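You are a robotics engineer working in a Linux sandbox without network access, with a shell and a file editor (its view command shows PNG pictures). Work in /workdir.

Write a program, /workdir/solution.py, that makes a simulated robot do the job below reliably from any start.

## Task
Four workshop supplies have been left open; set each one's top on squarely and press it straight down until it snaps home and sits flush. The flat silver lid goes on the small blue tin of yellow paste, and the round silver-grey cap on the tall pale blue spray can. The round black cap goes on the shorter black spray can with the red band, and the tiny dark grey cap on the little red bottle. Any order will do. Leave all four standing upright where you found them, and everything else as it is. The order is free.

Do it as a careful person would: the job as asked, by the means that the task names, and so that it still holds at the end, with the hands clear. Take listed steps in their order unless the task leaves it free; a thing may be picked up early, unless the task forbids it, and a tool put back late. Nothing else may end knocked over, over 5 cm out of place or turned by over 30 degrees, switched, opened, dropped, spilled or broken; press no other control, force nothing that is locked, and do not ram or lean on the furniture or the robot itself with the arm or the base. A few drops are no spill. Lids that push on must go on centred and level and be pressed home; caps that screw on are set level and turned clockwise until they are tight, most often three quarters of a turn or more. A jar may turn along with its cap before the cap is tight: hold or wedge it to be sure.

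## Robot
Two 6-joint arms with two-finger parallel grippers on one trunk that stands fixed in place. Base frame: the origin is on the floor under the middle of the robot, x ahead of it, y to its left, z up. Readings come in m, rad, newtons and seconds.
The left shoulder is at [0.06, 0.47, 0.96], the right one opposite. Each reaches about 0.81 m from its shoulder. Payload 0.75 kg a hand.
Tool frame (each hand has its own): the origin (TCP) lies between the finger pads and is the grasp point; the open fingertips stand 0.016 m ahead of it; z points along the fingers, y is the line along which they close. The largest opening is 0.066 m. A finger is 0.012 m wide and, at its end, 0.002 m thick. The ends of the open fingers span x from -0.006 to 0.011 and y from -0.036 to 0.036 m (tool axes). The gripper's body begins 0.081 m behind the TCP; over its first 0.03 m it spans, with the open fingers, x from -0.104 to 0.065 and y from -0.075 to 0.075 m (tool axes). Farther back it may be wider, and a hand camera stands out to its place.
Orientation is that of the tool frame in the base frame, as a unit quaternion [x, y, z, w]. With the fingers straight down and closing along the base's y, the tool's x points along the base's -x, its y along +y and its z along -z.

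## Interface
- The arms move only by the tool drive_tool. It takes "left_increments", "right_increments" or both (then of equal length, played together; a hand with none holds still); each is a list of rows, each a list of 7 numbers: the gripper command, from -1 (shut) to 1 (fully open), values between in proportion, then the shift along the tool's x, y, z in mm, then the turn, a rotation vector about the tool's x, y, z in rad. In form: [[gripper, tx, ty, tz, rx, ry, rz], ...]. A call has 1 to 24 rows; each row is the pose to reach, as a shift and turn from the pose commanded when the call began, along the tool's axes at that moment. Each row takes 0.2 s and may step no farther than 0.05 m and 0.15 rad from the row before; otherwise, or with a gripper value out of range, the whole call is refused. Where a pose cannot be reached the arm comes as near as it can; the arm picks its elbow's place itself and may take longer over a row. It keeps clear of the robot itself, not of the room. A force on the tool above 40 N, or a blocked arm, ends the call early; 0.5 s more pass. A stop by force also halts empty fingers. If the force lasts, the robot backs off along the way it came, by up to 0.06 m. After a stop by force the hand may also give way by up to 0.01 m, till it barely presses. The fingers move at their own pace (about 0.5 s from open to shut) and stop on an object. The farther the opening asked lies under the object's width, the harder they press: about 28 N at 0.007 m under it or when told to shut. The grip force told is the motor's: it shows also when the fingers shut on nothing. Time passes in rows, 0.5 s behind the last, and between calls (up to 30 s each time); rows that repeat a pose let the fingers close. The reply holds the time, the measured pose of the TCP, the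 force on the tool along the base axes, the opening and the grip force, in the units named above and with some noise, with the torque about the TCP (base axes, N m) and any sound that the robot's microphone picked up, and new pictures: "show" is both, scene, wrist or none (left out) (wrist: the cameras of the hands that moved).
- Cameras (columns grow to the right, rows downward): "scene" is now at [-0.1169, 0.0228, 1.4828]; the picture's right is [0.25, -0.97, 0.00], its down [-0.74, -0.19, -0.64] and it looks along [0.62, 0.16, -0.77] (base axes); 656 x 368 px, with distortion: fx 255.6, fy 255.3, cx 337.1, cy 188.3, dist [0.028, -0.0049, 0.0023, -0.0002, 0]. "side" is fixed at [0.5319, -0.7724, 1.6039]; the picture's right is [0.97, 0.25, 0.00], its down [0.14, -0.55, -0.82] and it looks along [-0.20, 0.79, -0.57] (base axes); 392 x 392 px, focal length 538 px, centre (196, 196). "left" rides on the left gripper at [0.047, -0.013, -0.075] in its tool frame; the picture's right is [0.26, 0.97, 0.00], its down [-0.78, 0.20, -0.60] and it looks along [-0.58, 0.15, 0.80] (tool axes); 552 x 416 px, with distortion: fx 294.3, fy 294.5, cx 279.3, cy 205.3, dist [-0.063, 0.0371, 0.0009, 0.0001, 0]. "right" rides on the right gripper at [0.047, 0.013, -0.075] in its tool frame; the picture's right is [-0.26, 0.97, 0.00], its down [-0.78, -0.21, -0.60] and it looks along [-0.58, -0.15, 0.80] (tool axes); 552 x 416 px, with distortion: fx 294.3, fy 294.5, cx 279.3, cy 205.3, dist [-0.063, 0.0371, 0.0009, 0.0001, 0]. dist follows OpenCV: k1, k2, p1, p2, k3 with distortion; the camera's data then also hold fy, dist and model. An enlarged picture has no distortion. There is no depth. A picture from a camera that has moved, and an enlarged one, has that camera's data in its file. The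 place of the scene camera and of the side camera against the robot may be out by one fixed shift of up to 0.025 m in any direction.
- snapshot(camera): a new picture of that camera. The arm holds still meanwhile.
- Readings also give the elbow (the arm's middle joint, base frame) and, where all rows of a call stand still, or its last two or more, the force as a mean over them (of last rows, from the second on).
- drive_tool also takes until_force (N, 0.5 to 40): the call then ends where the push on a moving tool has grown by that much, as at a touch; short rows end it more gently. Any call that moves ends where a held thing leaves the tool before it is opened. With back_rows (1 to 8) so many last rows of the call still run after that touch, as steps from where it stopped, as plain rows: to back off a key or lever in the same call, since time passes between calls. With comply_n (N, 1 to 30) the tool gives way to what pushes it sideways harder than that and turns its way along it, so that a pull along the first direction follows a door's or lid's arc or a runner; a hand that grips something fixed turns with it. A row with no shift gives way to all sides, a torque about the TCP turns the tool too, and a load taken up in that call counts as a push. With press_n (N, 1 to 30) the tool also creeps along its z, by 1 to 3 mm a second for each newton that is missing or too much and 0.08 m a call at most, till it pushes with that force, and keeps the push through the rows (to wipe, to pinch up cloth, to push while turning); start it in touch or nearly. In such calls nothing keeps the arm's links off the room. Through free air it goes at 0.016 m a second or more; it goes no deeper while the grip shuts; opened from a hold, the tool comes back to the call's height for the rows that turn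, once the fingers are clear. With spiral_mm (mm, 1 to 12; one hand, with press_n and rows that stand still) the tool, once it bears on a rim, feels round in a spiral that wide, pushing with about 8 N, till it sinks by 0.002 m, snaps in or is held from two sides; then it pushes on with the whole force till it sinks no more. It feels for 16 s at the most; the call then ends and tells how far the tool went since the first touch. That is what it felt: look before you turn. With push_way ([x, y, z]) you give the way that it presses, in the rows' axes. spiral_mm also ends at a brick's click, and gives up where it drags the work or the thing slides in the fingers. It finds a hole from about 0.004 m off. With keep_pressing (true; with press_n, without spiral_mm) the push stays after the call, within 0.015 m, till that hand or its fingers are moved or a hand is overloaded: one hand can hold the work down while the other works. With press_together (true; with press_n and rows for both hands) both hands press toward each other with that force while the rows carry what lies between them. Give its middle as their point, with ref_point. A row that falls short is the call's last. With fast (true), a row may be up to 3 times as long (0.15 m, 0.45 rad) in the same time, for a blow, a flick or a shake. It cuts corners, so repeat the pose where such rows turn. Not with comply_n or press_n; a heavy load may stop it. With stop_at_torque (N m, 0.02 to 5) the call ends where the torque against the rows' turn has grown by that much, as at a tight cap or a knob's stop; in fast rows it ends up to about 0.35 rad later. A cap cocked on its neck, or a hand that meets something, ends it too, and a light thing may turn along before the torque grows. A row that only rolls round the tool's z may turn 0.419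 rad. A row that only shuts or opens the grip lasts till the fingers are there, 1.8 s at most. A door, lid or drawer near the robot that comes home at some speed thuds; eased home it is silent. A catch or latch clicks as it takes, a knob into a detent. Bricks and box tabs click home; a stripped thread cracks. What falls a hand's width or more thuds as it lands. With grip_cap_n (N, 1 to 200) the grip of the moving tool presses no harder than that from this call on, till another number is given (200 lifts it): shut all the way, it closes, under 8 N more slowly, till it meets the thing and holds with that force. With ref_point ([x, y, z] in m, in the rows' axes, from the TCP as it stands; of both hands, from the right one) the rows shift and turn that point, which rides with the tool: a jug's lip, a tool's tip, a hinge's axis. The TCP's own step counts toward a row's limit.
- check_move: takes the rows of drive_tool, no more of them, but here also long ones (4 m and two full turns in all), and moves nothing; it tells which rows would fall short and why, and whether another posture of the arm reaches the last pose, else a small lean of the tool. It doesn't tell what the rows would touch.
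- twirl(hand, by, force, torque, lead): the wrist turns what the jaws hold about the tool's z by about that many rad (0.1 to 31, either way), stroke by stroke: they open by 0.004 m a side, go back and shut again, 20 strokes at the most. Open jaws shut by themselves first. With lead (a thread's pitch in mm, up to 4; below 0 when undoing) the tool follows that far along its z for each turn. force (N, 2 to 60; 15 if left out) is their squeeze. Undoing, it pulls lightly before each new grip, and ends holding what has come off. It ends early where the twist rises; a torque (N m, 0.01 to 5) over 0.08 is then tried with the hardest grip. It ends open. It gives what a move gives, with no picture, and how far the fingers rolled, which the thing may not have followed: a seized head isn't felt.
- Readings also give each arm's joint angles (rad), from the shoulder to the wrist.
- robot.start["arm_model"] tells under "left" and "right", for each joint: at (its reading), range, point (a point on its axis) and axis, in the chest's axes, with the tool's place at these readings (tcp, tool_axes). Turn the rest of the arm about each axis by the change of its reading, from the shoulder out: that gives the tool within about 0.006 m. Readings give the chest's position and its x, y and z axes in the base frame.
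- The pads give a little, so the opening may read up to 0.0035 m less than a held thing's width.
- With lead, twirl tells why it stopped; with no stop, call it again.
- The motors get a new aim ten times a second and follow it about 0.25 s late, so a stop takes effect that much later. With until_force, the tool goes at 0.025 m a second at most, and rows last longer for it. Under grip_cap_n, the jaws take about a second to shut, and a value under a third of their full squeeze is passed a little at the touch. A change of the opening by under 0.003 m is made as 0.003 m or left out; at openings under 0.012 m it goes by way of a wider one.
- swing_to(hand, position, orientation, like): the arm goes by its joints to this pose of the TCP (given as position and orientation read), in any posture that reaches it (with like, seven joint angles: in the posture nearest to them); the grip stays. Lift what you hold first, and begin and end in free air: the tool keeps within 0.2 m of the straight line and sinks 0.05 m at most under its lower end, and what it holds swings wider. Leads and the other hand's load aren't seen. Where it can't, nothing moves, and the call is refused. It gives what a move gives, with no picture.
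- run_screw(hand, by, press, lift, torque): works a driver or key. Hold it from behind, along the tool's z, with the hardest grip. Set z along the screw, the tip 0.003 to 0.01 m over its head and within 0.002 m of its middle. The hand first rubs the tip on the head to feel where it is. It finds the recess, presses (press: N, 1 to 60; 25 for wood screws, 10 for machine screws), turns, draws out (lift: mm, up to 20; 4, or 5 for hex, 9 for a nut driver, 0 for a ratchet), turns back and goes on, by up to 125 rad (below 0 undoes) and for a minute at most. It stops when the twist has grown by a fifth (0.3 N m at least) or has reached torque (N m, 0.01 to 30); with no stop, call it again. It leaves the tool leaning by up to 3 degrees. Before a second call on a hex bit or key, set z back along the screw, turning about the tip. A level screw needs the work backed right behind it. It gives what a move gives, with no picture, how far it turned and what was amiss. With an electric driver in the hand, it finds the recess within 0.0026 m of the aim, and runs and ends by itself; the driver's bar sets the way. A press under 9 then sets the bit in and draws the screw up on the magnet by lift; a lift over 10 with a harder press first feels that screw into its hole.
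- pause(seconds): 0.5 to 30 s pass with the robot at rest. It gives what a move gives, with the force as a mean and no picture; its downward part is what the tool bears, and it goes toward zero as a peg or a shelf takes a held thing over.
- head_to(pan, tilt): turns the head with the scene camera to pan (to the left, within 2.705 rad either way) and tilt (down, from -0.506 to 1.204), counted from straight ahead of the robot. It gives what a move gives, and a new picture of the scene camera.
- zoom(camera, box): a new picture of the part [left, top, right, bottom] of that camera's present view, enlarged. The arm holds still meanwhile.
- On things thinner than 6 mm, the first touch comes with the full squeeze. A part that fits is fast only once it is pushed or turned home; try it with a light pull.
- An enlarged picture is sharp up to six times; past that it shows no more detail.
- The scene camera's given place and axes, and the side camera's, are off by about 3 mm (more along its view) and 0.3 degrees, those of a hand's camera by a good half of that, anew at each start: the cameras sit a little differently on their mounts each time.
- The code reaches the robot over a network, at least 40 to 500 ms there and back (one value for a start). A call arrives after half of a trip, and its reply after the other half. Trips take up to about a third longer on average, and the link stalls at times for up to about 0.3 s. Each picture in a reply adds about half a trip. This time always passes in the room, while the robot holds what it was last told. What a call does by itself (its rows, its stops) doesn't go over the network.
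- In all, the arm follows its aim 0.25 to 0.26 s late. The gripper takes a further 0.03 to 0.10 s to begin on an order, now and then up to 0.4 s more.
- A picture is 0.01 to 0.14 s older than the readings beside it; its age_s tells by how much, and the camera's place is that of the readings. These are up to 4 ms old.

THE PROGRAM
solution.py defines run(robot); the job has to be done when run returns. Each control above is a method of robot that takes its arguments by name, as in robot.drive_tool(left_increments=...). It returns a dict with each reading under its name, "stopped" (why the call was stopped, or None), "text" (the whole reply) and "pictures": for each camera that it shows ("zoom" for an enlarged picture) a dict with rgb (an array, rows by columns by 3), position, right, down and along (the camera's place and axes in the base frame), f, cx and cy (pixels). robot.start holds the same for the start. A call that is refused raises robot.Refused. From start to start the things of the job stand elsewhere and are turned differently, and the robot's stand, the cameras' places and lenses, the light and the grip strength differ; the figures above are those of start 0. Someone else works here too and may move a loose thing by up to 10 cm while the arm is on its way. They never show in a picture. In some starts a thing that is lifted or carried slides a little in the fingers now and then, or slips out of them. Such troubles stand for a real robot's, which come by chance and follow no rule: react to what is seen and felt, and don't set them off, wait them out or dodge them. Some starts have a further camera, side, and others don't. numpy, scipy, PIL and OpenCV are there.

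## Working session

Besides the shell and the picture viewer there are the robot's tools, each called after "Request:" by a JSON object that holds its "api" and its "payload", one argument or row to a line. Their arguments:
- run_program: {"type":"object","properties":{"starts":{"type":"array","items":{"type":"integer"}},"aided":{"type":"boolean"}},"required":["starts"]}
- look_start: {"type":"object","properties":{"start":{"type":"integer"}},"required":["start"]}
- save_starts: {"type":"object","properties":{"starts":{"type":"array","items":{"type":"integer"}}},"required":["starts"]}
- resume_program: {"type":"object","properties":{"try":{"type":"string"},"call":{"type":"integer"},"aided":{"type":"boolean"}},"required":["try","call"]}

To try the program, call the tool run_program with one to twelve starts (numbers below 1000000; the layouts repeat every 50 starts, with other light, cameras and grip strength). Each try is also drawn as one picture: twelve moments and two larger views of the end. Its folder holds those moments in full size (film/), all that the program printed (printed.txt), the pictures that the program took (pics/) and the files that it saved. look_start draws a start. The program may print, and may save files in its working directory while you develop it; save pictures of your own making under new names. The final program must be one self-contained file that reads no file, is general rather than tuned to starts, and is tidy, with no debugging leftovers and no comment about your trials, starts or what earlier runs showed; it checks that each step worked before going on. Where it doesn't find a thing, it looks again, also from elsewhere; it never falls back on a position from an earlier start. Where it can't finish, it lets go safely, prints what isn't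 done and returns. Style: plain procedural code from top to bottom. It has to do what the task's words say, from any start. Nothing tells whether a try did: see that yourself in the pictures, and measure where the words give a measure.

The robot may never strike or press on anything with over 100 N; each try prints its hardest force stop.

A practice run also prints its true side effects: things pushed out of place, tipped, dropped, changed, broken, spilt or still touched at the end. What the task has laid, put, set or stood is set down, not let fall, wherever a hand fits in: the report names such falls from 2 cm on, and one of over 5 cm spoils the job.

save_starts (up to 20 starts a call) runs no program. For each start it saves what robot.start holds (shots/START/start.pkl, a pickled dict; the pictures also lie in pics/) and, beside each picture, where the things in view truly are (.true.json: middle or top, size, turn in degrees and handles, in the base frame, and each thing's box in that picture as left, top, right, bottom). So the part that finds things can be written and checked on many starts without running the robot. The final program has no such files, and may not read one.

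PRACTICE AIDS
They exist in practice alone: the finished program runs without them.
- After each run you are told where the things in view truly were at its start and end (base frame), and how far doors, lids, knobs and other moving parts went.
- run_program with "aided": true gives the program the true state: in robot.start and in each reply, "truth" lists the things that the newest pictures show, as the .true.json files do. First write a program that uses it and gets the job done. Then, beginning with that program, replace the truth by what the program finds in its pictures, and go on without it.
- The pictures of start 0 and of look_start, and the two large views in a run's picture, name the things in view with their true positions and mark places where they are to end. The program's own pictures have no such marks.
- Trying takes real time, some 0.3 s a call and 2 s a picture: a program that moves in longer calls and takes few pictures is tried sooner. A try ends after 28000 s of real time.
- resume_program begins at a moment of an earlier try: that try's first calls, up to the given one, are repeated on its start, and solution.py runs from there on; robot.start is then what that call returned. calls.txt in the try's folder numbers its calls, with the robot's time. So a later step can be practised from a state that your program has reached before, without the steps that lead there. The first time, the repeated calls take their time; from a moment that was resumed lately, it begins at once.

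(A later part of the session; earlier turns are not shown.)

View /workdir/v/a.png

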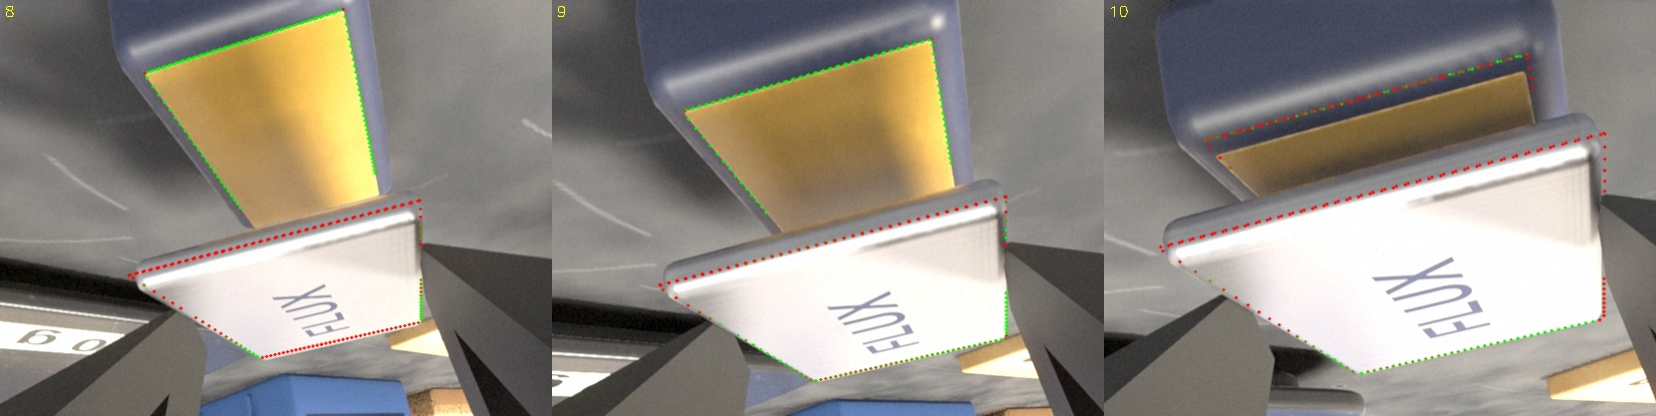

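```bash
cd /workdir && wc -l src/*.py && cat src/p1_geom.py src/p2_calib.py
```

```text
  195 src/p1_geom.py
  187 src/p2_calib.py
  137 src/p3_shapes.py
  167 src/p4_find.py
  155 src/p5_motion.py
  169 src/p6_plan.py
  234 src/p7_hand.py
  110 src/p8_main.py
 1354 total
import itertools
from types import SimpleNamespace

import cv2
import numpy as np
from numpy.linalg import inv, norm
from scipy.spatial import ConvexHull
from scipy.spatial.transform import Rotation

MM = 0.001
DEG = np.pi / 180
BENCH = 0.9  # height of the bench top; the calibration takes up any difference
UP = np.array([0.0, 0.0, 1.0])
HANDS = ("left", "right")


# ---------------------------------------------------------------- geometry

def unit(v):
    return v / norm(v, axis=-1, keepdims=True)


def turn(vector):
    return cv2.Rodrigues(np.array(vector, float))[0]


def turn_vector(rotation):
    return Rotation.from_matrix(rotation).as_rotvec()


def pose(rotation, place):
    frame = np.eye(4)
    frame[:3, :3], frame[:3, 3] = rotation, place
    return frame


def nudged(frame, change):
    """The frame shifted by change[:3] and turned about its origin by change[3:]."""
    return pose(turn(change[3:]) @ frame[:3, :3], frame[:3, 3] + change[:3])


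def shifted(frame, shift):
    return pose(frame[:3, :3], frame[:3, 3] + shift)


def difference(frame, other):
    """The change that takes other to frame."""
    return np.r_[frame[:3, 3] - other[:3, 3], turn_vector(frame[:3, :3] @ other[:3, :3].T)]


def placed(frame, points):
    return points @ frame[:3, :3].T + frame[:3, 3]


def standing(x, y, yaw=0.0, height=0.0):
    return pose(turn(UP * yaw), (x, y, BENCH + height))


def yaw_of(frame):
    return np.arctan2(frame[1, 0], frame[0, 0])


def upright(frame, rise=0.0, turned=0.0):
    """The level frame straight above this one, turned against it."""
    return pose(turn(UP * (yaw_of(frame) + turned)), frame[:3, 3] + UP * rise)


def lean(frame):
    return np.arccos(np.clip(frame[2, 2], -1, 1))


def given_camera(picture):
    axes = np.array([picture["right"], picture["down"], picture["along"]]).T
    return pose(turn(turn_vector(axes)), picture["position"])


def project(picture, camera, points):
    seen = (points - camera[:3, 3]) @ camera[:3, :3]
    depth = np.maximum(seen[..., 2], 1e-4)
    x, y = seen[..., 0] / depth, seen[..., 1] / depth
    if "dist" in picture:
        k1, k2, p1, p2, k3 = picture["dist"]
        r2 = np.minimum(x * x + y * y, 3.0)
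        gain = 1 + r2 * (k1 + r2 * (k2 + r2 * k3))
        x, y = (x * gain + 2 * p1 * x * y + p2 * (r2 + 2 * x * x),
                y * gain + p1 * (r2 + 2 * y * y) + 2 * p2 * x * y)
    return np.stack([picture["cx"] + picture["f"] * x,
                     picture["cy"] + picture.get("fy", picture["f"]) * y], -1)


def sight_lines(picture):
    """The line of sight of every pixel, in the camera's own axes."""
    rows, columns = picture["rgb"].shape[:2]
    pixels = np.stack(np.meshgrid(np.arange(columns), np.arange(rows)), -1).astype(float)
    lens = np.array([[picture["f"], 0, picture["cx"]],
                     [0, picture.get("fy", picture["f"]), picture["cy"]], [0, 0, 1]])
    flat = cv2.undistortPoints(pixels.reshape(-1, 1, 2), lens, np.array(picture.get("dist", [0.0] * 5)))
    return np.dstack([flat.reshape(rows, columns, 2), np.ones((rows, columns))])


def on_bench(camera, lines):
    ways = lines @ camera[:3, :3].T
    return camera[:3, 3] + ways * ((BENCH - camera[2, 3]) / np.minimum(ways[..., 2:], -1e-3))


def in_picture(picture, pixels, border=0):
    rows, columns = picture["rgb"].shape[:2]
    return np.all((pixels >= border) & (pixels <= np.array([columns, rows]) - 1 - border), -1)


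def sample(image, pixels):
    pixels = pixels.astype(np.float32)
    return cv2.remap(image, pixels[..., 0], pixels[..., 1], cv2.INTER_LINEAR)


def slopes(function, size, step=1e-5):
    """The derivatives at zero of a function of a vector, along a new last axis."""
    here = function(np.zeros(size))
    return np.stack([(function(change * step) - here) / step for change in np.eye(size)], -1)


# ---------------------------------------------------------------- the arms' kinematics

def about_y(angle):
    c, s, o = np.cos(angle), np.sin(angle), np.zeros_like(angle)
    return np.stack([c, o, s, o, o + 1, o, -s, o, c], -1).reshape(np.shape(angle) + (3, 3))


def about_z(angle):
    c, s, o = np.cos(angle), np.sin(angle), np.zeros_like(angle)
    return np.stack([c, -s, o, s, c, o, o, o, o + 1], -1).reshape(np.shape(angle) + (3, 3))


def describe_arm(start, hand):
    """Link lengths, limits and camera mount of one arm, with its state for the control."""
    model, joints = start["arm_model"][hand], [0, 1, 3, 4, 5, 6]
    chest = np.array(start["chest position"])
    shoulder, elbow, wrist = (chest + model["point"][k] for k in (1, 3, 5))
    tool = pose(turn(turn_vector(np.array(model["tool_axes"]).T)), chest + model["tcp"])
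    mirror = np.sign(model["axis"][0][2])
    signs = np.array([mirror, 1, 1, mirror, 1, mirror])
    joint_angles = signs * np.array(model["at"])[joints]
    upper = (elbow - shoulder) @ about_z(joint_angles[0])
    return SimpleNamespace(
        name=hand, shoulder=shoulder, limits=np.array(model["range"])[joints],
        lengths=(norm(upper), norm(wrist - elbow), norm(tool[:3, 3] - wrist)),
        bend=np.arctan2(upper[0], upper[2]) - joint_angles[1],
        mount=inv(tool) @ given_camera(start["pictures"][hand]),
        errors=np.arange(21) + 6 + 21 * HANDS.index(hand),
        aim=None, way=np.array([0, 1.0, 0, 0, 0, 0]), opening=0.066, held=None, calibrated_at=joint_angles)


def links(arm, q):
    """Elbow, wrist, tool axes and tool point for joint angles of any leading shape."""
    waist = about_z(q[..., 0])
    elbow = arm.shoulder + arm.lengths[0] * (waist @ about_y(q[..., 1] + arm.bend))[..., 2]
    forearm = waist @ about_y(q[..., 1] + q[..., 2])
    wrist = elbow + arm.lengths[1] * forearm[..., 2]
    axes = forearm @ about_z(q[..., 3]) @ about_y(q[..., 4]) @ about_z(q[..., 5])
    return elbow, wrist, axes, wrist + arm.lengths[2] * axes[..., 2]


def forward(arm, q):
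    return pose(*links(arm, q)[2:])


def jacobian(arm, q):
    elbow, wrist, axes, tip = links(arm, q)
    across = about_z(q[0])[:, 1]
    hinges = np.array([UP, across, across, unit(wrist - elbow), axes @ about_z(-q[5])[:, 1], axes[:, 2]])
    points = np.array([arm.shoulder, arm.shoulder, elbow, wrist, wrist, wrist])
    return np.vstack([np.cross(hinges, tip - points).T, hinges.T])


def inverse(arm, frames):
    """Joint angles for tool frames of any leading shape; the elbow is straight where out of reach."""
    upper, fore, hand = arm.lengths
    wrist = frames[..., :3, 3] - hand * frames[..., :3, 2] - arm.shoulder
    waist = np.arctan2(wrist[..., 1], wrist[..., 0])
    elbow = np.arccos(np.clip((np.sum(wrist ** 2, -1) - upper ** 2 - fore ** 2) / (2 * upper * fore), -1, 1))
    slope = (np.arctan2(norm(wrist[..., :2], axis=-1), wrist[..., 2])
             - np.arctan2(fore * np.sin(elbow), upper + fore * np.cos(elbow)))
    rest = np.swapaxes(about_z(waist) @ about_y(slope + elbow), -1, -2) @ frames[..., :3, :3]
    return np.stack([waist, slope - arm.bend, elbow + arm.bend,
                     np.arctan2(rest[..., 1, 2], rest[..., 0, 2]),
                     np.arccos(np.clip(rest[..., 2, 2], -1, 1)),
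                     np.arctan2(rest[..., 2, 1], -rest[..., 2, 0])], -1)


def weight_torques(arm, q):
    """About what each joint bears of the arm's own weight (N m)."""
    elbow, wrist, _, tip = links(arm, q)
    out = about_z(q[..., 0])[..., 0]
    upper, fore, hand = (np.sum(link * out, -1) for link in (elbow - arm.shoulder, wrist - elbow, tip - wrist))
    return np.stack([0 * hand, 20 * upper + 12 * fore + 2.5 * hand, 12 * fore + 2.5 * hand, 0 * hand, 2.5 * hand, 0 * hand], -1)


# ---------------------------------------------------------------- calibration
# One Kalman state holds the scene camera's error (6 numbers) and, for each arm, its joints'
# offsets (6), its sag (3), its camera's seat (6) and a rest that drifts as the arm travels (6).
# It is measured by matching the bench's grain in a hand's picture with the survey picture.

SCENE_SPREAD = [15 * MM] * 3 + [0.35 * DEG] * 3
ARM_SPREAD = ([0.008] * 3 + [0.04] * 3 + [0.001, 0.002, 0.01] + [2 * MM] * 3 + [0.25 * DEG] * 3
              + [2 * MM, 2 * MM, 4 * MM] + [0.1 * DEG] * 3)
DRIFT = np.array([0.4 * MM] * 3 + [0.06 * DEG] * 3)  # for each root of a radian travelled


def bent(arm, errors, q):
    """The angles that the links truly have at these readings."""
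    sag = np.zeros(6)
    sag[[1, 2, 4]] = errors[6:9]
    return q + errors[:6] + sag * (weight_torques(arm, q) - (0, 6.0, 3.5, 0, 0, 0))


def tool_error(arm, errors, q):
    """The true tool frame in the axes of the one that is read."""
    return inv(forward(arm, q)) @ nudged(forward(arm, bent(arm, errors, q)), errors[15:])


def joints_for(job, arm, tools):
    """The joint readings at which the tool truly has these frames, of any leading shape."""
    errors, tools = job.errors[arm.errors], np.array(tools)
    tools[..., :3, 3] -= errors[15:18]
    tools[..., :3, :3] = turn(-errors[18:]) @ tools[..., :3, :3]
    q = inverse(arm, tools)
    return 2 * q - bent(arm, errors, q)


def true_tool(job, arm):
    return arm.read @ tool_error(arm, job.errors[arm.errors], arm.q)


def true_camera(job, picture, errors=None):
    errors = job.errors if errors is None else errors
    arm = picture["arm"]
    if arm is None:
        return nudged(given_camera(picture), errors[:6])
    return picture_tool(picture, errors) @ nudged(np.eye(4), errors[arm.errors][9:15]) @ arm.mount


def picture_tool(picture, errors):
    arm = picture["arm"]
    return picture["read"] @ tool_error(arm, errors[arm.errors], picture["q"])


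def log_grey(picture):
    return np.log(picture["rgb"].astype(np.float32).mean(2) + 5)


def grain(grey, valid, blur):
    weight = valid.astype(np.float32)
    fine, coarse = (cv2.GaussianBlur(grey * weight, (0, 0), s) / (cv2.GaussianBlur(weight, (0, 0), s) + 1e-6)
                    for s in (blur, 5 * blur))
    return np.tanh((fine - coarse) / 0.04) * weight


def match_patches(expected, valid, seen, half, search):
    """Where patches of the expected picture lie in the one seen, and how sharply in each direction."""
    seen = cv2.copyMakeBorder(seen, search, search, search, search, cv2.BORDER_CONSTANT, value=0)
    found = []
    for v in range(half, expected.shape[0] - half, half + 2):
        for u in range(half, expected.shape[1] - half, half + 2):
            patch = np.s_[v - half:v + half + 1, u - half:u + half + 1]
            if valid[patch].mean() < 0.85:
                continue
            window = seen[v - half:v + half + 1 + 2 * search, u - half:u + half + 1 + 2 * search]
            scores = cv2.matchTemplate(window, expected[patch], cv2.TM_CCOEFF_NORMED)
            _, best, _, (i, j) = cv2.minMaxLoc(scores)
            if best < 0.45 or min(i, j) == 0 or max(i, j) == 2 * search:
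                continue
            near = scores[j - 1:j + 2, i - 1:i + 2].astype(float)
            skew = (near[0, 2] + near[2, 0] - near[0, 0] - near[2, 2]) / 4
            curve = np.array([[2 * best - near[1, 0] - near[1, 2], skew], [skew, 2 * best - near[0, 1] - near[2, 1]]])
            sharp, ways = np.linalg.eigh(curve)
            if sharp[0] > 1e-4:
                rest = np.linalg.solve(curve, [near[1, 2] - near[1, 0], near[2, 1] - near[0, 1]]) / 2
                there = np.array([u + i - search, v + j - search]) + np.clip(rest, -1, 1)
                found.append(((u, v), there, (ways * np.sqrt(sharp / sharp[1])).T))
    return [np.array(column) for column in zip(*found)]


def robust_update(misses, slope, spread, tolerance):
    """Kalman step for pixel misses among which many are wrong: (change, new spread, number that agree)."""
    random, trust = np.random.default_rng(0), inv(spread)
    change, support = None, -1
    for _ in range(250):
        few = random.choice(len(misses), 3, replace=False)
        rows = slope[few].reshape(6, -1)
        guess = spread @ rows.T @ np.linalg.solve(rows @ spread @ rows.T + np.eye(6) * tolerance ** 2, misses[few].ravel())
        score = np.exp(-0.5 * np.sum((misses - slope @ guess) ** 2, 1) / tolerance ** 2).sum() - 0.1 * guess @ trust @ guess
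        if change is None or score > support:
            change, support = guess, score
    rows = slope.reshape(2 * len(misses), -1)
    for _ in range(10):
        left = np.sum((misses - slope @ change) ** 2, 1) / tolerance ** 2
        weighted = rows.T * np.repeat(1 / (1 + left) ** 2, 2) / tolerance ** 2
        after = inv(trust + weighted @ rows)
        change = after @ weighted @ misses.ravel()
    return change, after, int(np.sum(left < 2))


def calibrate(job, picture):
    """Refine the calibration by one picture of a hand's camera; False if it shows too little bench."""
    arm, survey = picture["arm"], job.survey
    drifting = arm.errors[15:]
    job.spread[drifting, drifting] += DRIFT ** 2 * np.abs(picture["q"] - arm.calibrated_at).sum()
    arm.calibrated_at = picture["q"]
    lines, grey, errors = sight_lines(picture), log_grey(picture), job.errors
    for blur, half, search, tolerance in ((1.6, 22, 50, 4.0), (1.1, 16, 8, 1.5), (1.0, 16, 3, 0.8)):
        camera, scene = true_camera(job, picture, errors), true_camera(job, survey, errors)
        spots = on_bench(camera, lines)
        there = project(survey, scene, spots)
        valid = ((sample(survey["bare"], there) > 0.99) & in_picture(survey, there)
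                 & (norm(spots - camera[:3, 3], axis=-1) < 5 * (camera[2, 3] - BENCH)))
        matches = match_patches(grain(sample(survey["grey"], there), valid, blur), valid,
                                grain(grey, np.ones_like(valid), blur), half, search)
        if not matches or len(matches[0]) < 12:
            return False
        pixels, seen, sharpness = matches
        scene_lines = (spots[pixels[:, 1], pixels[:, 0]] - scene[:3, 3]) @ scene[:3, :3]

        def expected(change):
            marks = on_bench(true_camera(job, survey, errors + change), scene_lines)
            return np.einsum("nij,nj->ni", sharpness, project(picture, true_camera(job, picture, errors + change), marks) - seen)

        slope = slopes(expected, len(errors))
        misses = slope @ (errors - job.errors) - expected(0 * errors)
        change, spread, agreeing = robust_update(misses, slope, job.spread, tolerance)
        errors = job.errors + change
    if agreeing < max(15, 0.5 * len(misses)):
        return False
    before, after = true_camera(job, survey), true_camera(job, survey, errors)
    for thing in job.things.values():
        if thing.frame is not None:
            foot = np.r_[thing.frame[:2, 3], BENCH]
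            thing.frame = shifted(thing.frame, on_bench(after, placed(inv(before), foot)) - foot)
    job.errors, job.spread = errors, (spread + spread.T) / 2
    return True


# ---------------------------------------------------------------- the survey picture

SURVEY_FOCUS = 1400.0


def stitched(tiles):
    """Enlarged pictures of one view, joined into one."""
    low = np.min([-np.array([t["cx"], t["cy"]]) / t["f"] for t in tiles], 0) * SURVEY_FOCUS
    high = np.max([(np.array(t["rgb"].shape[1::-1]) - 1 - (t["cx"], t["cy"])) / t["f"] for t in tiles], 0) * SURVEY_FOCUS
    size = tuple((high - low).astype(int))
    total, weight = np.zeros(size[::-1] + (3,), np.float32), np.zeros(size[::-1], np.float32)
    for tile in tiles:
        scale = SURVEY_FOCUS / tile["f"]
        warp = np.array([[scale, 0, -low[0] - scale * tile["cx"]], [0, scale, -low[1] - scale * tile["cy"]]])
        ramps = [np.clip(np.minimum(np.arange(n), np.arange(n)[::-1]) - 2, 0, 30) for n in tile["rgb"].shape[:2]]
        share = cv2.warpAffine(np.outer(*ramps).astype(np.float32), warp, size)
        total += share[..., None] * cv2.warpAffine(tile["rgb"].astype(np.float32), warp, size, flags=cv2.INTER_CUBIC)
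        weight += share
    covered = weight > 0
    total[covered] /= weight[covered, None]
    total[~covered] = np.median(total[covered][::50], 0)
    return dict(tiles[0], rgb=np.clip(total + 0.5, 0, 255).astype(np.uint8), covered=covered,
                f=SURVEY_FOCUS, cx=-low[0], cy=-low[1], arm=None)


def bench_colour(job, picture):
    """The bench's colour in a picture: the median over the part of it where the work stands."""
    spots = np.stack(np.meshgrid(np.arange(0.4, 0.7, 0.004), np.arange(-0.45, 0.45, 0.004), [BENCH]), -1).reshape(-1, 3)
    pixels = project(picture, true_camera(job, picture), spots)
    pixels = pixels[in_picture(picture, pixels)].astype(int)
    colours = picture["rgb"][pixels[:, 1], pixels[:, 0]] if len(pixels) > 30 else picture["rgb"].reshape(-1, 3)
    return np.median(colours, 0).astype(np.float32) + 5


def mark_bare_bench(job, survey):
    """Note which pixels of the survey show the bench top itself."""
    colour = np.log((cv2.medianBlur(survey["rgb"], 9).astype(np.float32) + 5) / bench_colour(job, survey))
    plain = (np.abs(colour.mean(2)) < 0.42) & (np.ptp(colour, axis=2) < 0.2) & survey["covered"]
    _, labels, sizes, _ = cv2.connectedComponentsWithStats(cv2.erode(plain.astype(np.uint8), np.ones((7, 7))))
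    survey["bare"] = (labels == 1 + np.argmax(sizes[1:, cv2.CC_STAT_AREA])).astype(np.float32)
    survey["grey"] = log_grey(survey)
```

```bash
cd /workdir && cat src/p5_motion.py src/p6_plan.py
```

```text
# ---------------------------------------------------------------- moving the arms

FULL_GAP = 0.066
TRAIL = np.array([0.002, 0.0, 0.005, 0.0025, 0.003, 0.0015])  # rad by which friction holds each joint back
SHOULDER_TRAIL = 0.0055  # the same for a rising shoulder, for each N m that it bears
SLACK = np.array([0, 1.0, 0, 0, 0, 0])  # the ways at which the command lies on the joints
REVERSING_COST = np.array([2.0, 4.0, 2.0, 1.0, 1.0, 1.0])


class Trouble(Exception):
    """A step did not work."""


def note(job, reply):
    """Take in the readings of a reply."""
    for arm in job.arms.values():
        arm.read = pose(Rotation.from_quat(reply[arm.name + "_orientation"]).as_matrix(), reply[arm.name + "_position"])
        arm.q = inverse(arm, arm.read)
        arm.gap = reply[arm.name + "_finger_gap"]
        arm.force = np.array(reply.get(arm.name + "_mean force", reply[arm.name + "_force"]))
    job.reply = reply
    job.snapped |= "snap" in reply.get("heard", "")
    if reply.get("heard") or reply.get("stopped"): log('   EVENT', reply["time_s"], reply.get("heard"), reply.get("stopped"), [a.gap for a in job.arms.values()])  #dev
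    return reply


def trail(arm, q, way):
    """How far the command lies from joints that last moved the given way."""
    lead = TRAIL * way
    lead[1] = SHOULDER_TRAIL * weight_torques(arm, q)[1] * (way[1] - 1) / 2
    return lead


def play(job, arm, aims, **options):
    """Send commanded joint angles as rows; raises Trouble where the robot stops them."""
    for first in range(0, len(aims), 24):
        back, rows = inv(forward(arm, arm.aim)), []
        for arm.aim in aims[first:first + 24]:
            step = back @ forward(arm, arm.aim)
            rows.append([2 * arm.opening / FULL_GAP - 1, *(step[:3, 3] / MM).tolist(), *turn_vector(step[:3, :3]).tolist()])
        reply = note(job, job.robot.drive_tool(**{arm.name + "_increments": rows}, **options))
        if reply["stopped"]:
            arm.aim, arm.way = arm.q, SLACK
            raise Trouble("the %s arm was stopped: %s" % (arm.name, reply["stopped"]))


def spaced(arm, first, last, pace):
    """Rows from one command to another, none longer than pace (m) or turning too fast."""
    _, _, axes, tips = links(arm, np.linspace(first, last, 21))
    turns = norm(turn_vector(axes[1:] @ np.swapaxes(axes[:-1], 1, 2)), axis=1)
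    count = 20 * max(norm(np.diff(tips, axis=0), axis=1).max() / pace, turns.max() / 0.1)
    return list(np.linspace(first, last, int(max(count, np.abs(last - first).max() / 0.15)) + 2)[1:])


def travel(job, arm, path, pace=0.025):
    """Move through joint angles, taking up each joint's friction first where it turns round."""
    aims, q = [arm.aim], arm.q
    for goal in path:
        way = np.where(np.abs(goal - q) > 1e-6, np.sign(goal - q), arm.way)
        if np.any(way != arm.way):
            aims += spaced(arm, aims[-1], aims[-1] + trail(arm, q, way) - trail(arm, q, arm.way), 0.04)
        aims += spaced(arm, aims[-1], aims[-1] + goal - q + trail(arm, goal, way) - trail(arm, q, way), pace)
        q, arm.way = goal, way
    play(job, arm, aims[1:] + aims[-1:])


def set_fingers(job, arm, opening, force=200):
    arm.opening = min(opening, FULL_GAP)
    play(job, arm, [arm.aim] * 8, grip_cap_n=force)


def correction(job, arm, tool, tolerance):
    """The joint changes worth making toward a tool frame; friction makes small ones unsure, so few are used."""
    goal = joints_for(job, arm, tool)
    weighted = jacobian(arm, goal) / tolerance[:, None]
    miss, best, least = weighted @ (goal - arm.q), None, np.inf
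    for used in itertools.product((False, True), repeat=6):
        used, change = np.array(used), np.zeros(6)
        change[used] = np.linalg.lstsq(weighted[:, used], miss, rcond=None)[0]
        cost = (np.sum((weighted @ change - miss) ** 2) + np.sum((change - goal + arm.q) ** 2) / 0.03 ** 2
                + np.where(change * arm.way < 0, REVERSING_COST, 0.5) @ used)
        if cost < least:
            best, least = change, cost
    return best


def settle(job, arm, tool, tolerance, tries=8):
    """Bring the tool to a frame close by, to within about the tolerance on each of the six axes."""
    for _ in range(tries):
        change = correction(job, arm, tool, tolerance)
        if not change.any():
            break
        q0, w0, l0 = arm.q, arm.way, arm.aim - arm.q  #dev
        travel(job, arm, [arm.q + change], 0.006)
        MOVES.write(' '.join('%.5f' % x for x in np.r_[arm.name == 'left', q0, w0, l0, change, arm.q - q0, arm.aim - arm.q]) + '\n'); MOVES.flush()  #dev


def hand_frame(place, heading, pitch, roll=0.0):
    """A tool frame whose fingers lean from straight down by pitch toward heading, with the camera behind."""
    return pose(turn(UP * heading) @ turn((0, np.pi - pitch, 0)) @ turn((roll, 0, 0)), place)


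def parked(arm):
    return inverse(arm, hand_frame((0.28, arm.shoulder[1], 1.2), 0, 0))


# ---------------------------------------------------------------- taking pictures

def tagged(picture, arm):
    """The picture with its centre counted from the middle of the first pixel, and the state of its arm."""
    state = dict(q=arm.q, gap=arm.gap) if arm else {}
    return dict(picture, cx=picture["cx"] - 0.5, cy=picture["cy"] - 0.5, arm=arm, **state)


def enlarged(job, picture, middle, factor):
    size = np.array(picture["rgb"].shape[1::-1])
    half = size / factor / 2
    middle = np.clip(middle, half, size - half)
    box = np.round(np.r_[middle - half, middle + half]).astype(int).tolist()
    camera = picture["arm"].name if picture["arm"] else "scene"
    return tagged(job.robot.zoom(camera=camera, box=box)["pictures"]["zoom"], picture["arm"])


def take_survey(job, pan=0.0):
    """One sharp picture of the whole work area from the head."""
    picture = tagged(note(job, job.robot.head_to(pan=pan, tilt=0.75))["pictures"]["scene"], None)
    camera = given_camera(picture)
    return stitched([enlarged(job, picture, project(picture, camera, placed(camera, np.array([u, v, 1]))), SURVEY_FOCUS / picture["f"])
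                     for v in (0.09, -0.16) for u in (-0.66, -0.22, 0.22, 0.66)])


def hand_picture(job, arm):
    """A new picture from a hand's camera, which also refines the calibration."""
    play(job, arm, [arm.aim], show="wrist")
    picture = tagged(job.reply["pictures"][arm.name], arm)
    picture["calibrated"] = calibrate(job, picture)
    return picture


def calibrate_arm(job, arm):
    """Show the bench to a hand's camera in several postures, well above the cans."""
    side, good = np.sign(arm.shoulder[1]), 0
    for x, y, z, heading, pitch, roll in ((0.40, 0.36, 1.17, -0.9, -0.1, 0.0), (0.48, 0.42, 1.17, -0.1, 0.1, 0.4),
                                          (0.32, 0.38, 1.16, -0.2, -0.1, -0.4), (0.46, 0.30, 1.18, -1.5, 0.6, 0.0),
                                          (0.36, 0.10, 1.18, -0.3, 0.5, 0.0)):
        travel(job, arm, [inverse(arm, hand_frame((x, side * y, z), side * heading, pitch, side * roll))])
        picture = hand_picture(job, arm)
        seat_camera(job, picture)
        log('  seat', job.dbg[0] / MM, job.dbg[1], picture["calibrated"])  #dev
        good += picture["calibrated"]
    travel(job, arm, [parked(arm)])
    if good < 2:
        raise Trouble("the %s hand's camera does not recognise the bench" % arm.name)


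# ---------------------------------------------------------------- planning

WORK_AREA = np.array([(0.3, -0.6), (0.8, 0.6)])
CLUTTER = (0.63, 0.66, 0.76, 0.86), (0, 0.035, 0.045, 0.45)  # how high other things rise toward the back of the bench


def block(xs, ys, zs):
    """Points on the faces of a box given in mm, at most 14 mm apart."""
    steps = [np.linspace(low, high, int((high - low) / 14) + 2) for low, high in (xs, ys, zs)]
    points = np.stack(np.meshgrid(*steps), -1).reshape(-1, 3)
    return points[np.any((points == points.min(0)) | (points == points.max(0)), 1)] * MM


FINGER_POINTS = np.vstack([block((back, front), (0, thick), (z, z)) for z, back, front, thick in (
    (15.8, -2, 10, 2), (4, -6, 12, 7), (-10, -11, 15, 13), (-25, -16, 18, 20), (-40, -21, 21, 25), (-57, -26, 28, 27))])
PALM_POINTS = np.vstack([block((-30, 25), (-75, 75), (-100, -78)), block((40, 65), (-25, 25), (-100, -80)),
                         block((-40, 20), (-30, 30), (-145, -100)), block((-115, -60), (-22, 22), (-140, -95))])
LIMB_RADII = np.array([32, 30, 30, 30, 28, 24, 20, 20, 20, 20, 28, 38, 38]) * MM  # from the hand to the elbow
TIP = np.array([(-1.2, 0, 15.8), (9.3, 0, 15.8)]) * MM
CAMERA_CORNER = np.array([65, 0, -80]) * MM


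def clearance(job, arm, q, opening, beside=(), load=None):
    """How far the arm stays from the bench and the things, for each row of joint readings.

    The load is a top with its frame in the hand. It and the fingers may touch the things beside them, and the bench."""
    errors = job.errors[arm.errors]
    elbow, wrist, axes, tip = links(arm, bent(arm, errors, q))
    fingers = np.vstack([(FINGER_POINTS + (0, opening / 2, 0)) * (1, side, 1) for side in (-1, 1)])
    if load:
        fingers = np.vstack([fingers, placed(load[1], load[0].parts[0].points[::3])])
    points = np.vstack([fingers, PALM_POINTS]) @ np.swapaxes(axes, 1, 2) + tip[:, None]
    limbs = [wrist + 0.04 * axes[..., 2]] + [wrist + share * (elbow - wrist) for share in np.linspace(0, 1, len(LIMB_RADII) - 1)]
    points = np.concatenate([points, np.stack(limbs, 1)], 1) + errors[15:18]
    thickness = np.r_[np.zeros(points.shape[1] - len(limbs)), LIMB_RADII]
    least = points[..., 2] - BENCH - np.interp(points[..., 0], *CLUTTER) - thickness
    if beside:
        least[:, :len(fingers)] = 1
    for thing in job.things.values():
        if thing.frame is not None and not (load and thing is load[0]):
            away = norm(points[..., :2] - thing.frame[:2, 3], axis=-1)
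            for radius, height in thing.bulk:
                gap = np.hypot(np.maximum(away - radius, 0), np.maximum(points[..., 2] - thing.frame[2, 3] - height, 0)) - thickness
                first = len(fingers) if any(thing is other for other in beside) else 0
                least[:, first:] = np.minimum(least[:, first:], gap[:, first:])
    return least.min(1)


def awkwardness(arm, q):
    """A cost for postures near the end of the arm's reach, a straight wrist or a joint's limit."""
    margin = np.minimum(q - arm.limits[:, 0], arm.limits[:, 1] - q).min(-1)
    elbow, wrist = q[..., 2] - arm.bend, q[..., 4]
    cost = (12 * np.maximum(0.7 - elbow, 0) ** 2 + 8 * np.maximum(0.55 - wrist, 0) ** 2
            + 10 * np.maximum(0.3 - margin, 0) ** 2 + 0.1 * q[..., 3] ** 2)
    return np.where((elbow < 0.15) | (wrist < 0.2) | (margin < 0.07), np.inf, cost)


def grip_frame(top, pitch, pushing=False):
    """The tool in the top's axes when its fingertips, leaning by pitch, grip the top or push on its middle."""
    axes = hand_frame((0, 0, 0), 0, pitch)
    tips = placed(axes, TIP)
    lowest = tips[tips[:, 2].argmin()]
    if pushing:
        return shifted(axes, UP * top.height - lowest - (tips.mean(0) - lowest) * (1, 0, 0) * np.exp(-pitch / (8 * DEG)))
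    contact = lowest + (tips.mean(0) - lowest) * np.cos(pitch) ** 2
    rise = max(top.tip_height - lowest[2], top.soft * (9 * MM - placed(axes, CAMERA_CORNER)[2]))
    return shifted(axes, (2 * MM * np.sin(pitch) - contact[0], 0, min(rise, top.height - 8 * MM * top.soft - lowest[2])))


def opening_for(top):
    return min(top.width + 14 * MM, FULL_GAP)


def best_heading(job, arm, top, grip, spot, heights, load, any_way=False):
    """The best way for the hand to come straight down over a spot on the bench: (cost, heading of the top's axes)."""
    ways = np.arange(72) * np.pi / 36 if any_way or top.yaws == 1 else yaw_of(spot) + np.array([0, np.pi])
    q = joints_for(job, arm, [[standing(*spot[:2, 3], way, height) @ grip for height in heights] for way in ways])
    costs = awkwardness(arm, q).max(1) + np.abs(q[:, 0, 3] - q[:, -1, 3])
    possible = np.isfinite(costs)
    if possible.any():
        beside = (top, top.base) if heights[0] else (top,)
        room = clearance(job, arm, q[possible].reshape(-1, 6), opening_for(top), beside, load).reshape(-1, len(heights)).min(1)
        costs[possible] += np.where(room < 3 * MM, np.inf, np.maximum(25 * MM - room, 0) ** 2 / (10 * MM) ** 2)
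        job.room = dict(zip(ways[possible], room))  #dev
    return costs.min(), ways[costs.argmin()]


def setting_heading(job, arm, top, grip):
    return best_heading(job, arm, top, grip, top.base.frame, (top.seat, top.base.height + top.hover), (top, inv(grip)))


def plan_grip(job, top, purpose):
    """The best hand, grip and heading with which to "set" the top on, "move" it to a better place or "push" it home."""
    best, pushing = SimpleNamespace(cost=np.inf), purpose == "push"
    offsets = np.array([0, -12, 12, -24, 24]) * MM if top.yaws > 1 and not pushing else [0]
    for offset, arm, pitch in itertools.product(offsets, job.arms.values(), np.arange(6, 73, 3) * DEG):
        grip = shifted(grip_frame(top, pitch, pushing), (offset, 0, 0))
        cost = 2 * (pitch - top.pitch) ** 2 + abs(offset) / (8 * MM)
        if cost < best.cost and purpose == "set":
            cost += setting_heading(job, arm, top, grip)[0]
        if cost < best.cost:
            taking, heading = best_heading(job, arm, top, grip, top.frame, (top.level, top.level + top.height + 5 * MM), None, pushing)
            if cost + 0.6 * taking < best.cost:
                best = SimpleNamespace(cost=cost + 0.6 * taking, arm=arm, grip=grip, heading=heading)
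                best.pitch, best.offset = pitch, offset  #dev
    return best


def free_spot(job, arm, top):
    """A frame on bare bench at which a held top can be set down, and from which it is best taken to its base."""
    others = [thing for thing in job.things.values() if thing is not top and thing.frame is not None]
    near, held_at = top.frame if top.base.frame is None else top.base.frame, top.frame
    camera, spots = true_camera(job, job.survey), []
    for x, y in itertools.product(np.arange(WORK_AREA[0, 0], 0.55, 0.025), np.arange(*WORK_AREA[:, 1], 0.04)):
        around = project(job.survey, camera, placed(standing(x, y), ring(0, 1, 1, 1) * np.tile([0.02, 0.04], 16)[:, None]))
        if (sample(job.survey["bare"], around[None]).mean() > 0.95
                and all(norm(thing.frame[:2, 3] - (x, y)) > thing.bulk[0, 0] + 50 * MM for thing in others)):
            cost, heading = best_heading(job, arm, top, inv(top.in_hand), standing(x, y), (0, 20 * MM), (top, top.in_hand), True)
            spots.append((cost + 10 * norm(near[:2, 3] - (x, y)), standing(x, y, heading)))
    best, least = None, np.inf
    for cost, top.frame in sorted(spots, key=lambda spot: spot[0])[:25]:
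        if cost < least:
            cost += 0 if top.base.frame is None else min(plan_grip(job, top, "set").cost, 50)
            if cost < least:
                best, least = top.frame, cost
    top.frame = held_at
    return best


def within_reach(arm, frames):
    q = inverse(arm, frames)
    q[..., 2] = np.maximum(q[..., 2], arm.bend + 0.3)
    q[..., 4] = np.clip(q[..., 4], 0.25, arm.limits[4, 1] - 0.1)
    return q


def route(job, arm, goal):
    """Joint angles that lead to the goal, clear of everything: up and back, across, and down again."""
    def detours(q):
        frame, back = forward(arm, q), -about_z(q[0])[:, 0]
        vias = within_reach(arm, np.array([shifted(frame, UP * up + back * inward) for up in (0.03, 0.07, 0.12, 0.18, 0.25)
                                           for inward in (0, 0.04, 0.1)]))
        vias[:, [3, 5]] = np.where(np.abs(vias[:, [3, 5]] - q[[3, 5]]) < 2, vias[:, [3, 5]], q[[3, 5]])
        return [(via, crowding(q, via, 1)) for via in [q, *np.clip(vias, *(arm.limits + (0.07, -0.07)).T)]]

    def crowding(first, last, easing):
        """By how much the leg comes too near to something; with easing, room has to grow from its first end on."""
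        q = np.linspace(first, last, int(np.abs(last - first).max() / 0.04) + 2)
        room, tips = clearance(job, arm, q, opening, load=load), links(arm, q)[3]
        wanted = np.minimum(room[0] + 0.25 * norm(tips - tips[0], axis=1), 35 * MM) if easing else 35 * MM
        return max(np.max(wanted - room), 0)

    def length(first, last):
        return norm(np.diff(links(arm, np.linspace(first, last, 5))[3], axis=0), axis=1).sum()

    load = arm.held and (arm.held, arm.held.in_hand)
    opening = arm.gap if load else arm.opening
    options = sorted(((length(arm.q, first) + length(first, last) + length(last, goal) + 40 * max(rising, sinking), first, last)
                      for first, rising in detours(arm.q) for last, sinking in detours(goal)), key=lambda option: option[0])
    best, least = None, np.inf
    for cost, first, last in options:
        if cost < least:
            cost += 40 * crowding(first, last, 0)
            if cost < least:
                best, least = [first, last, goal], cost
    job.dbg = least  #dev
    return best
```

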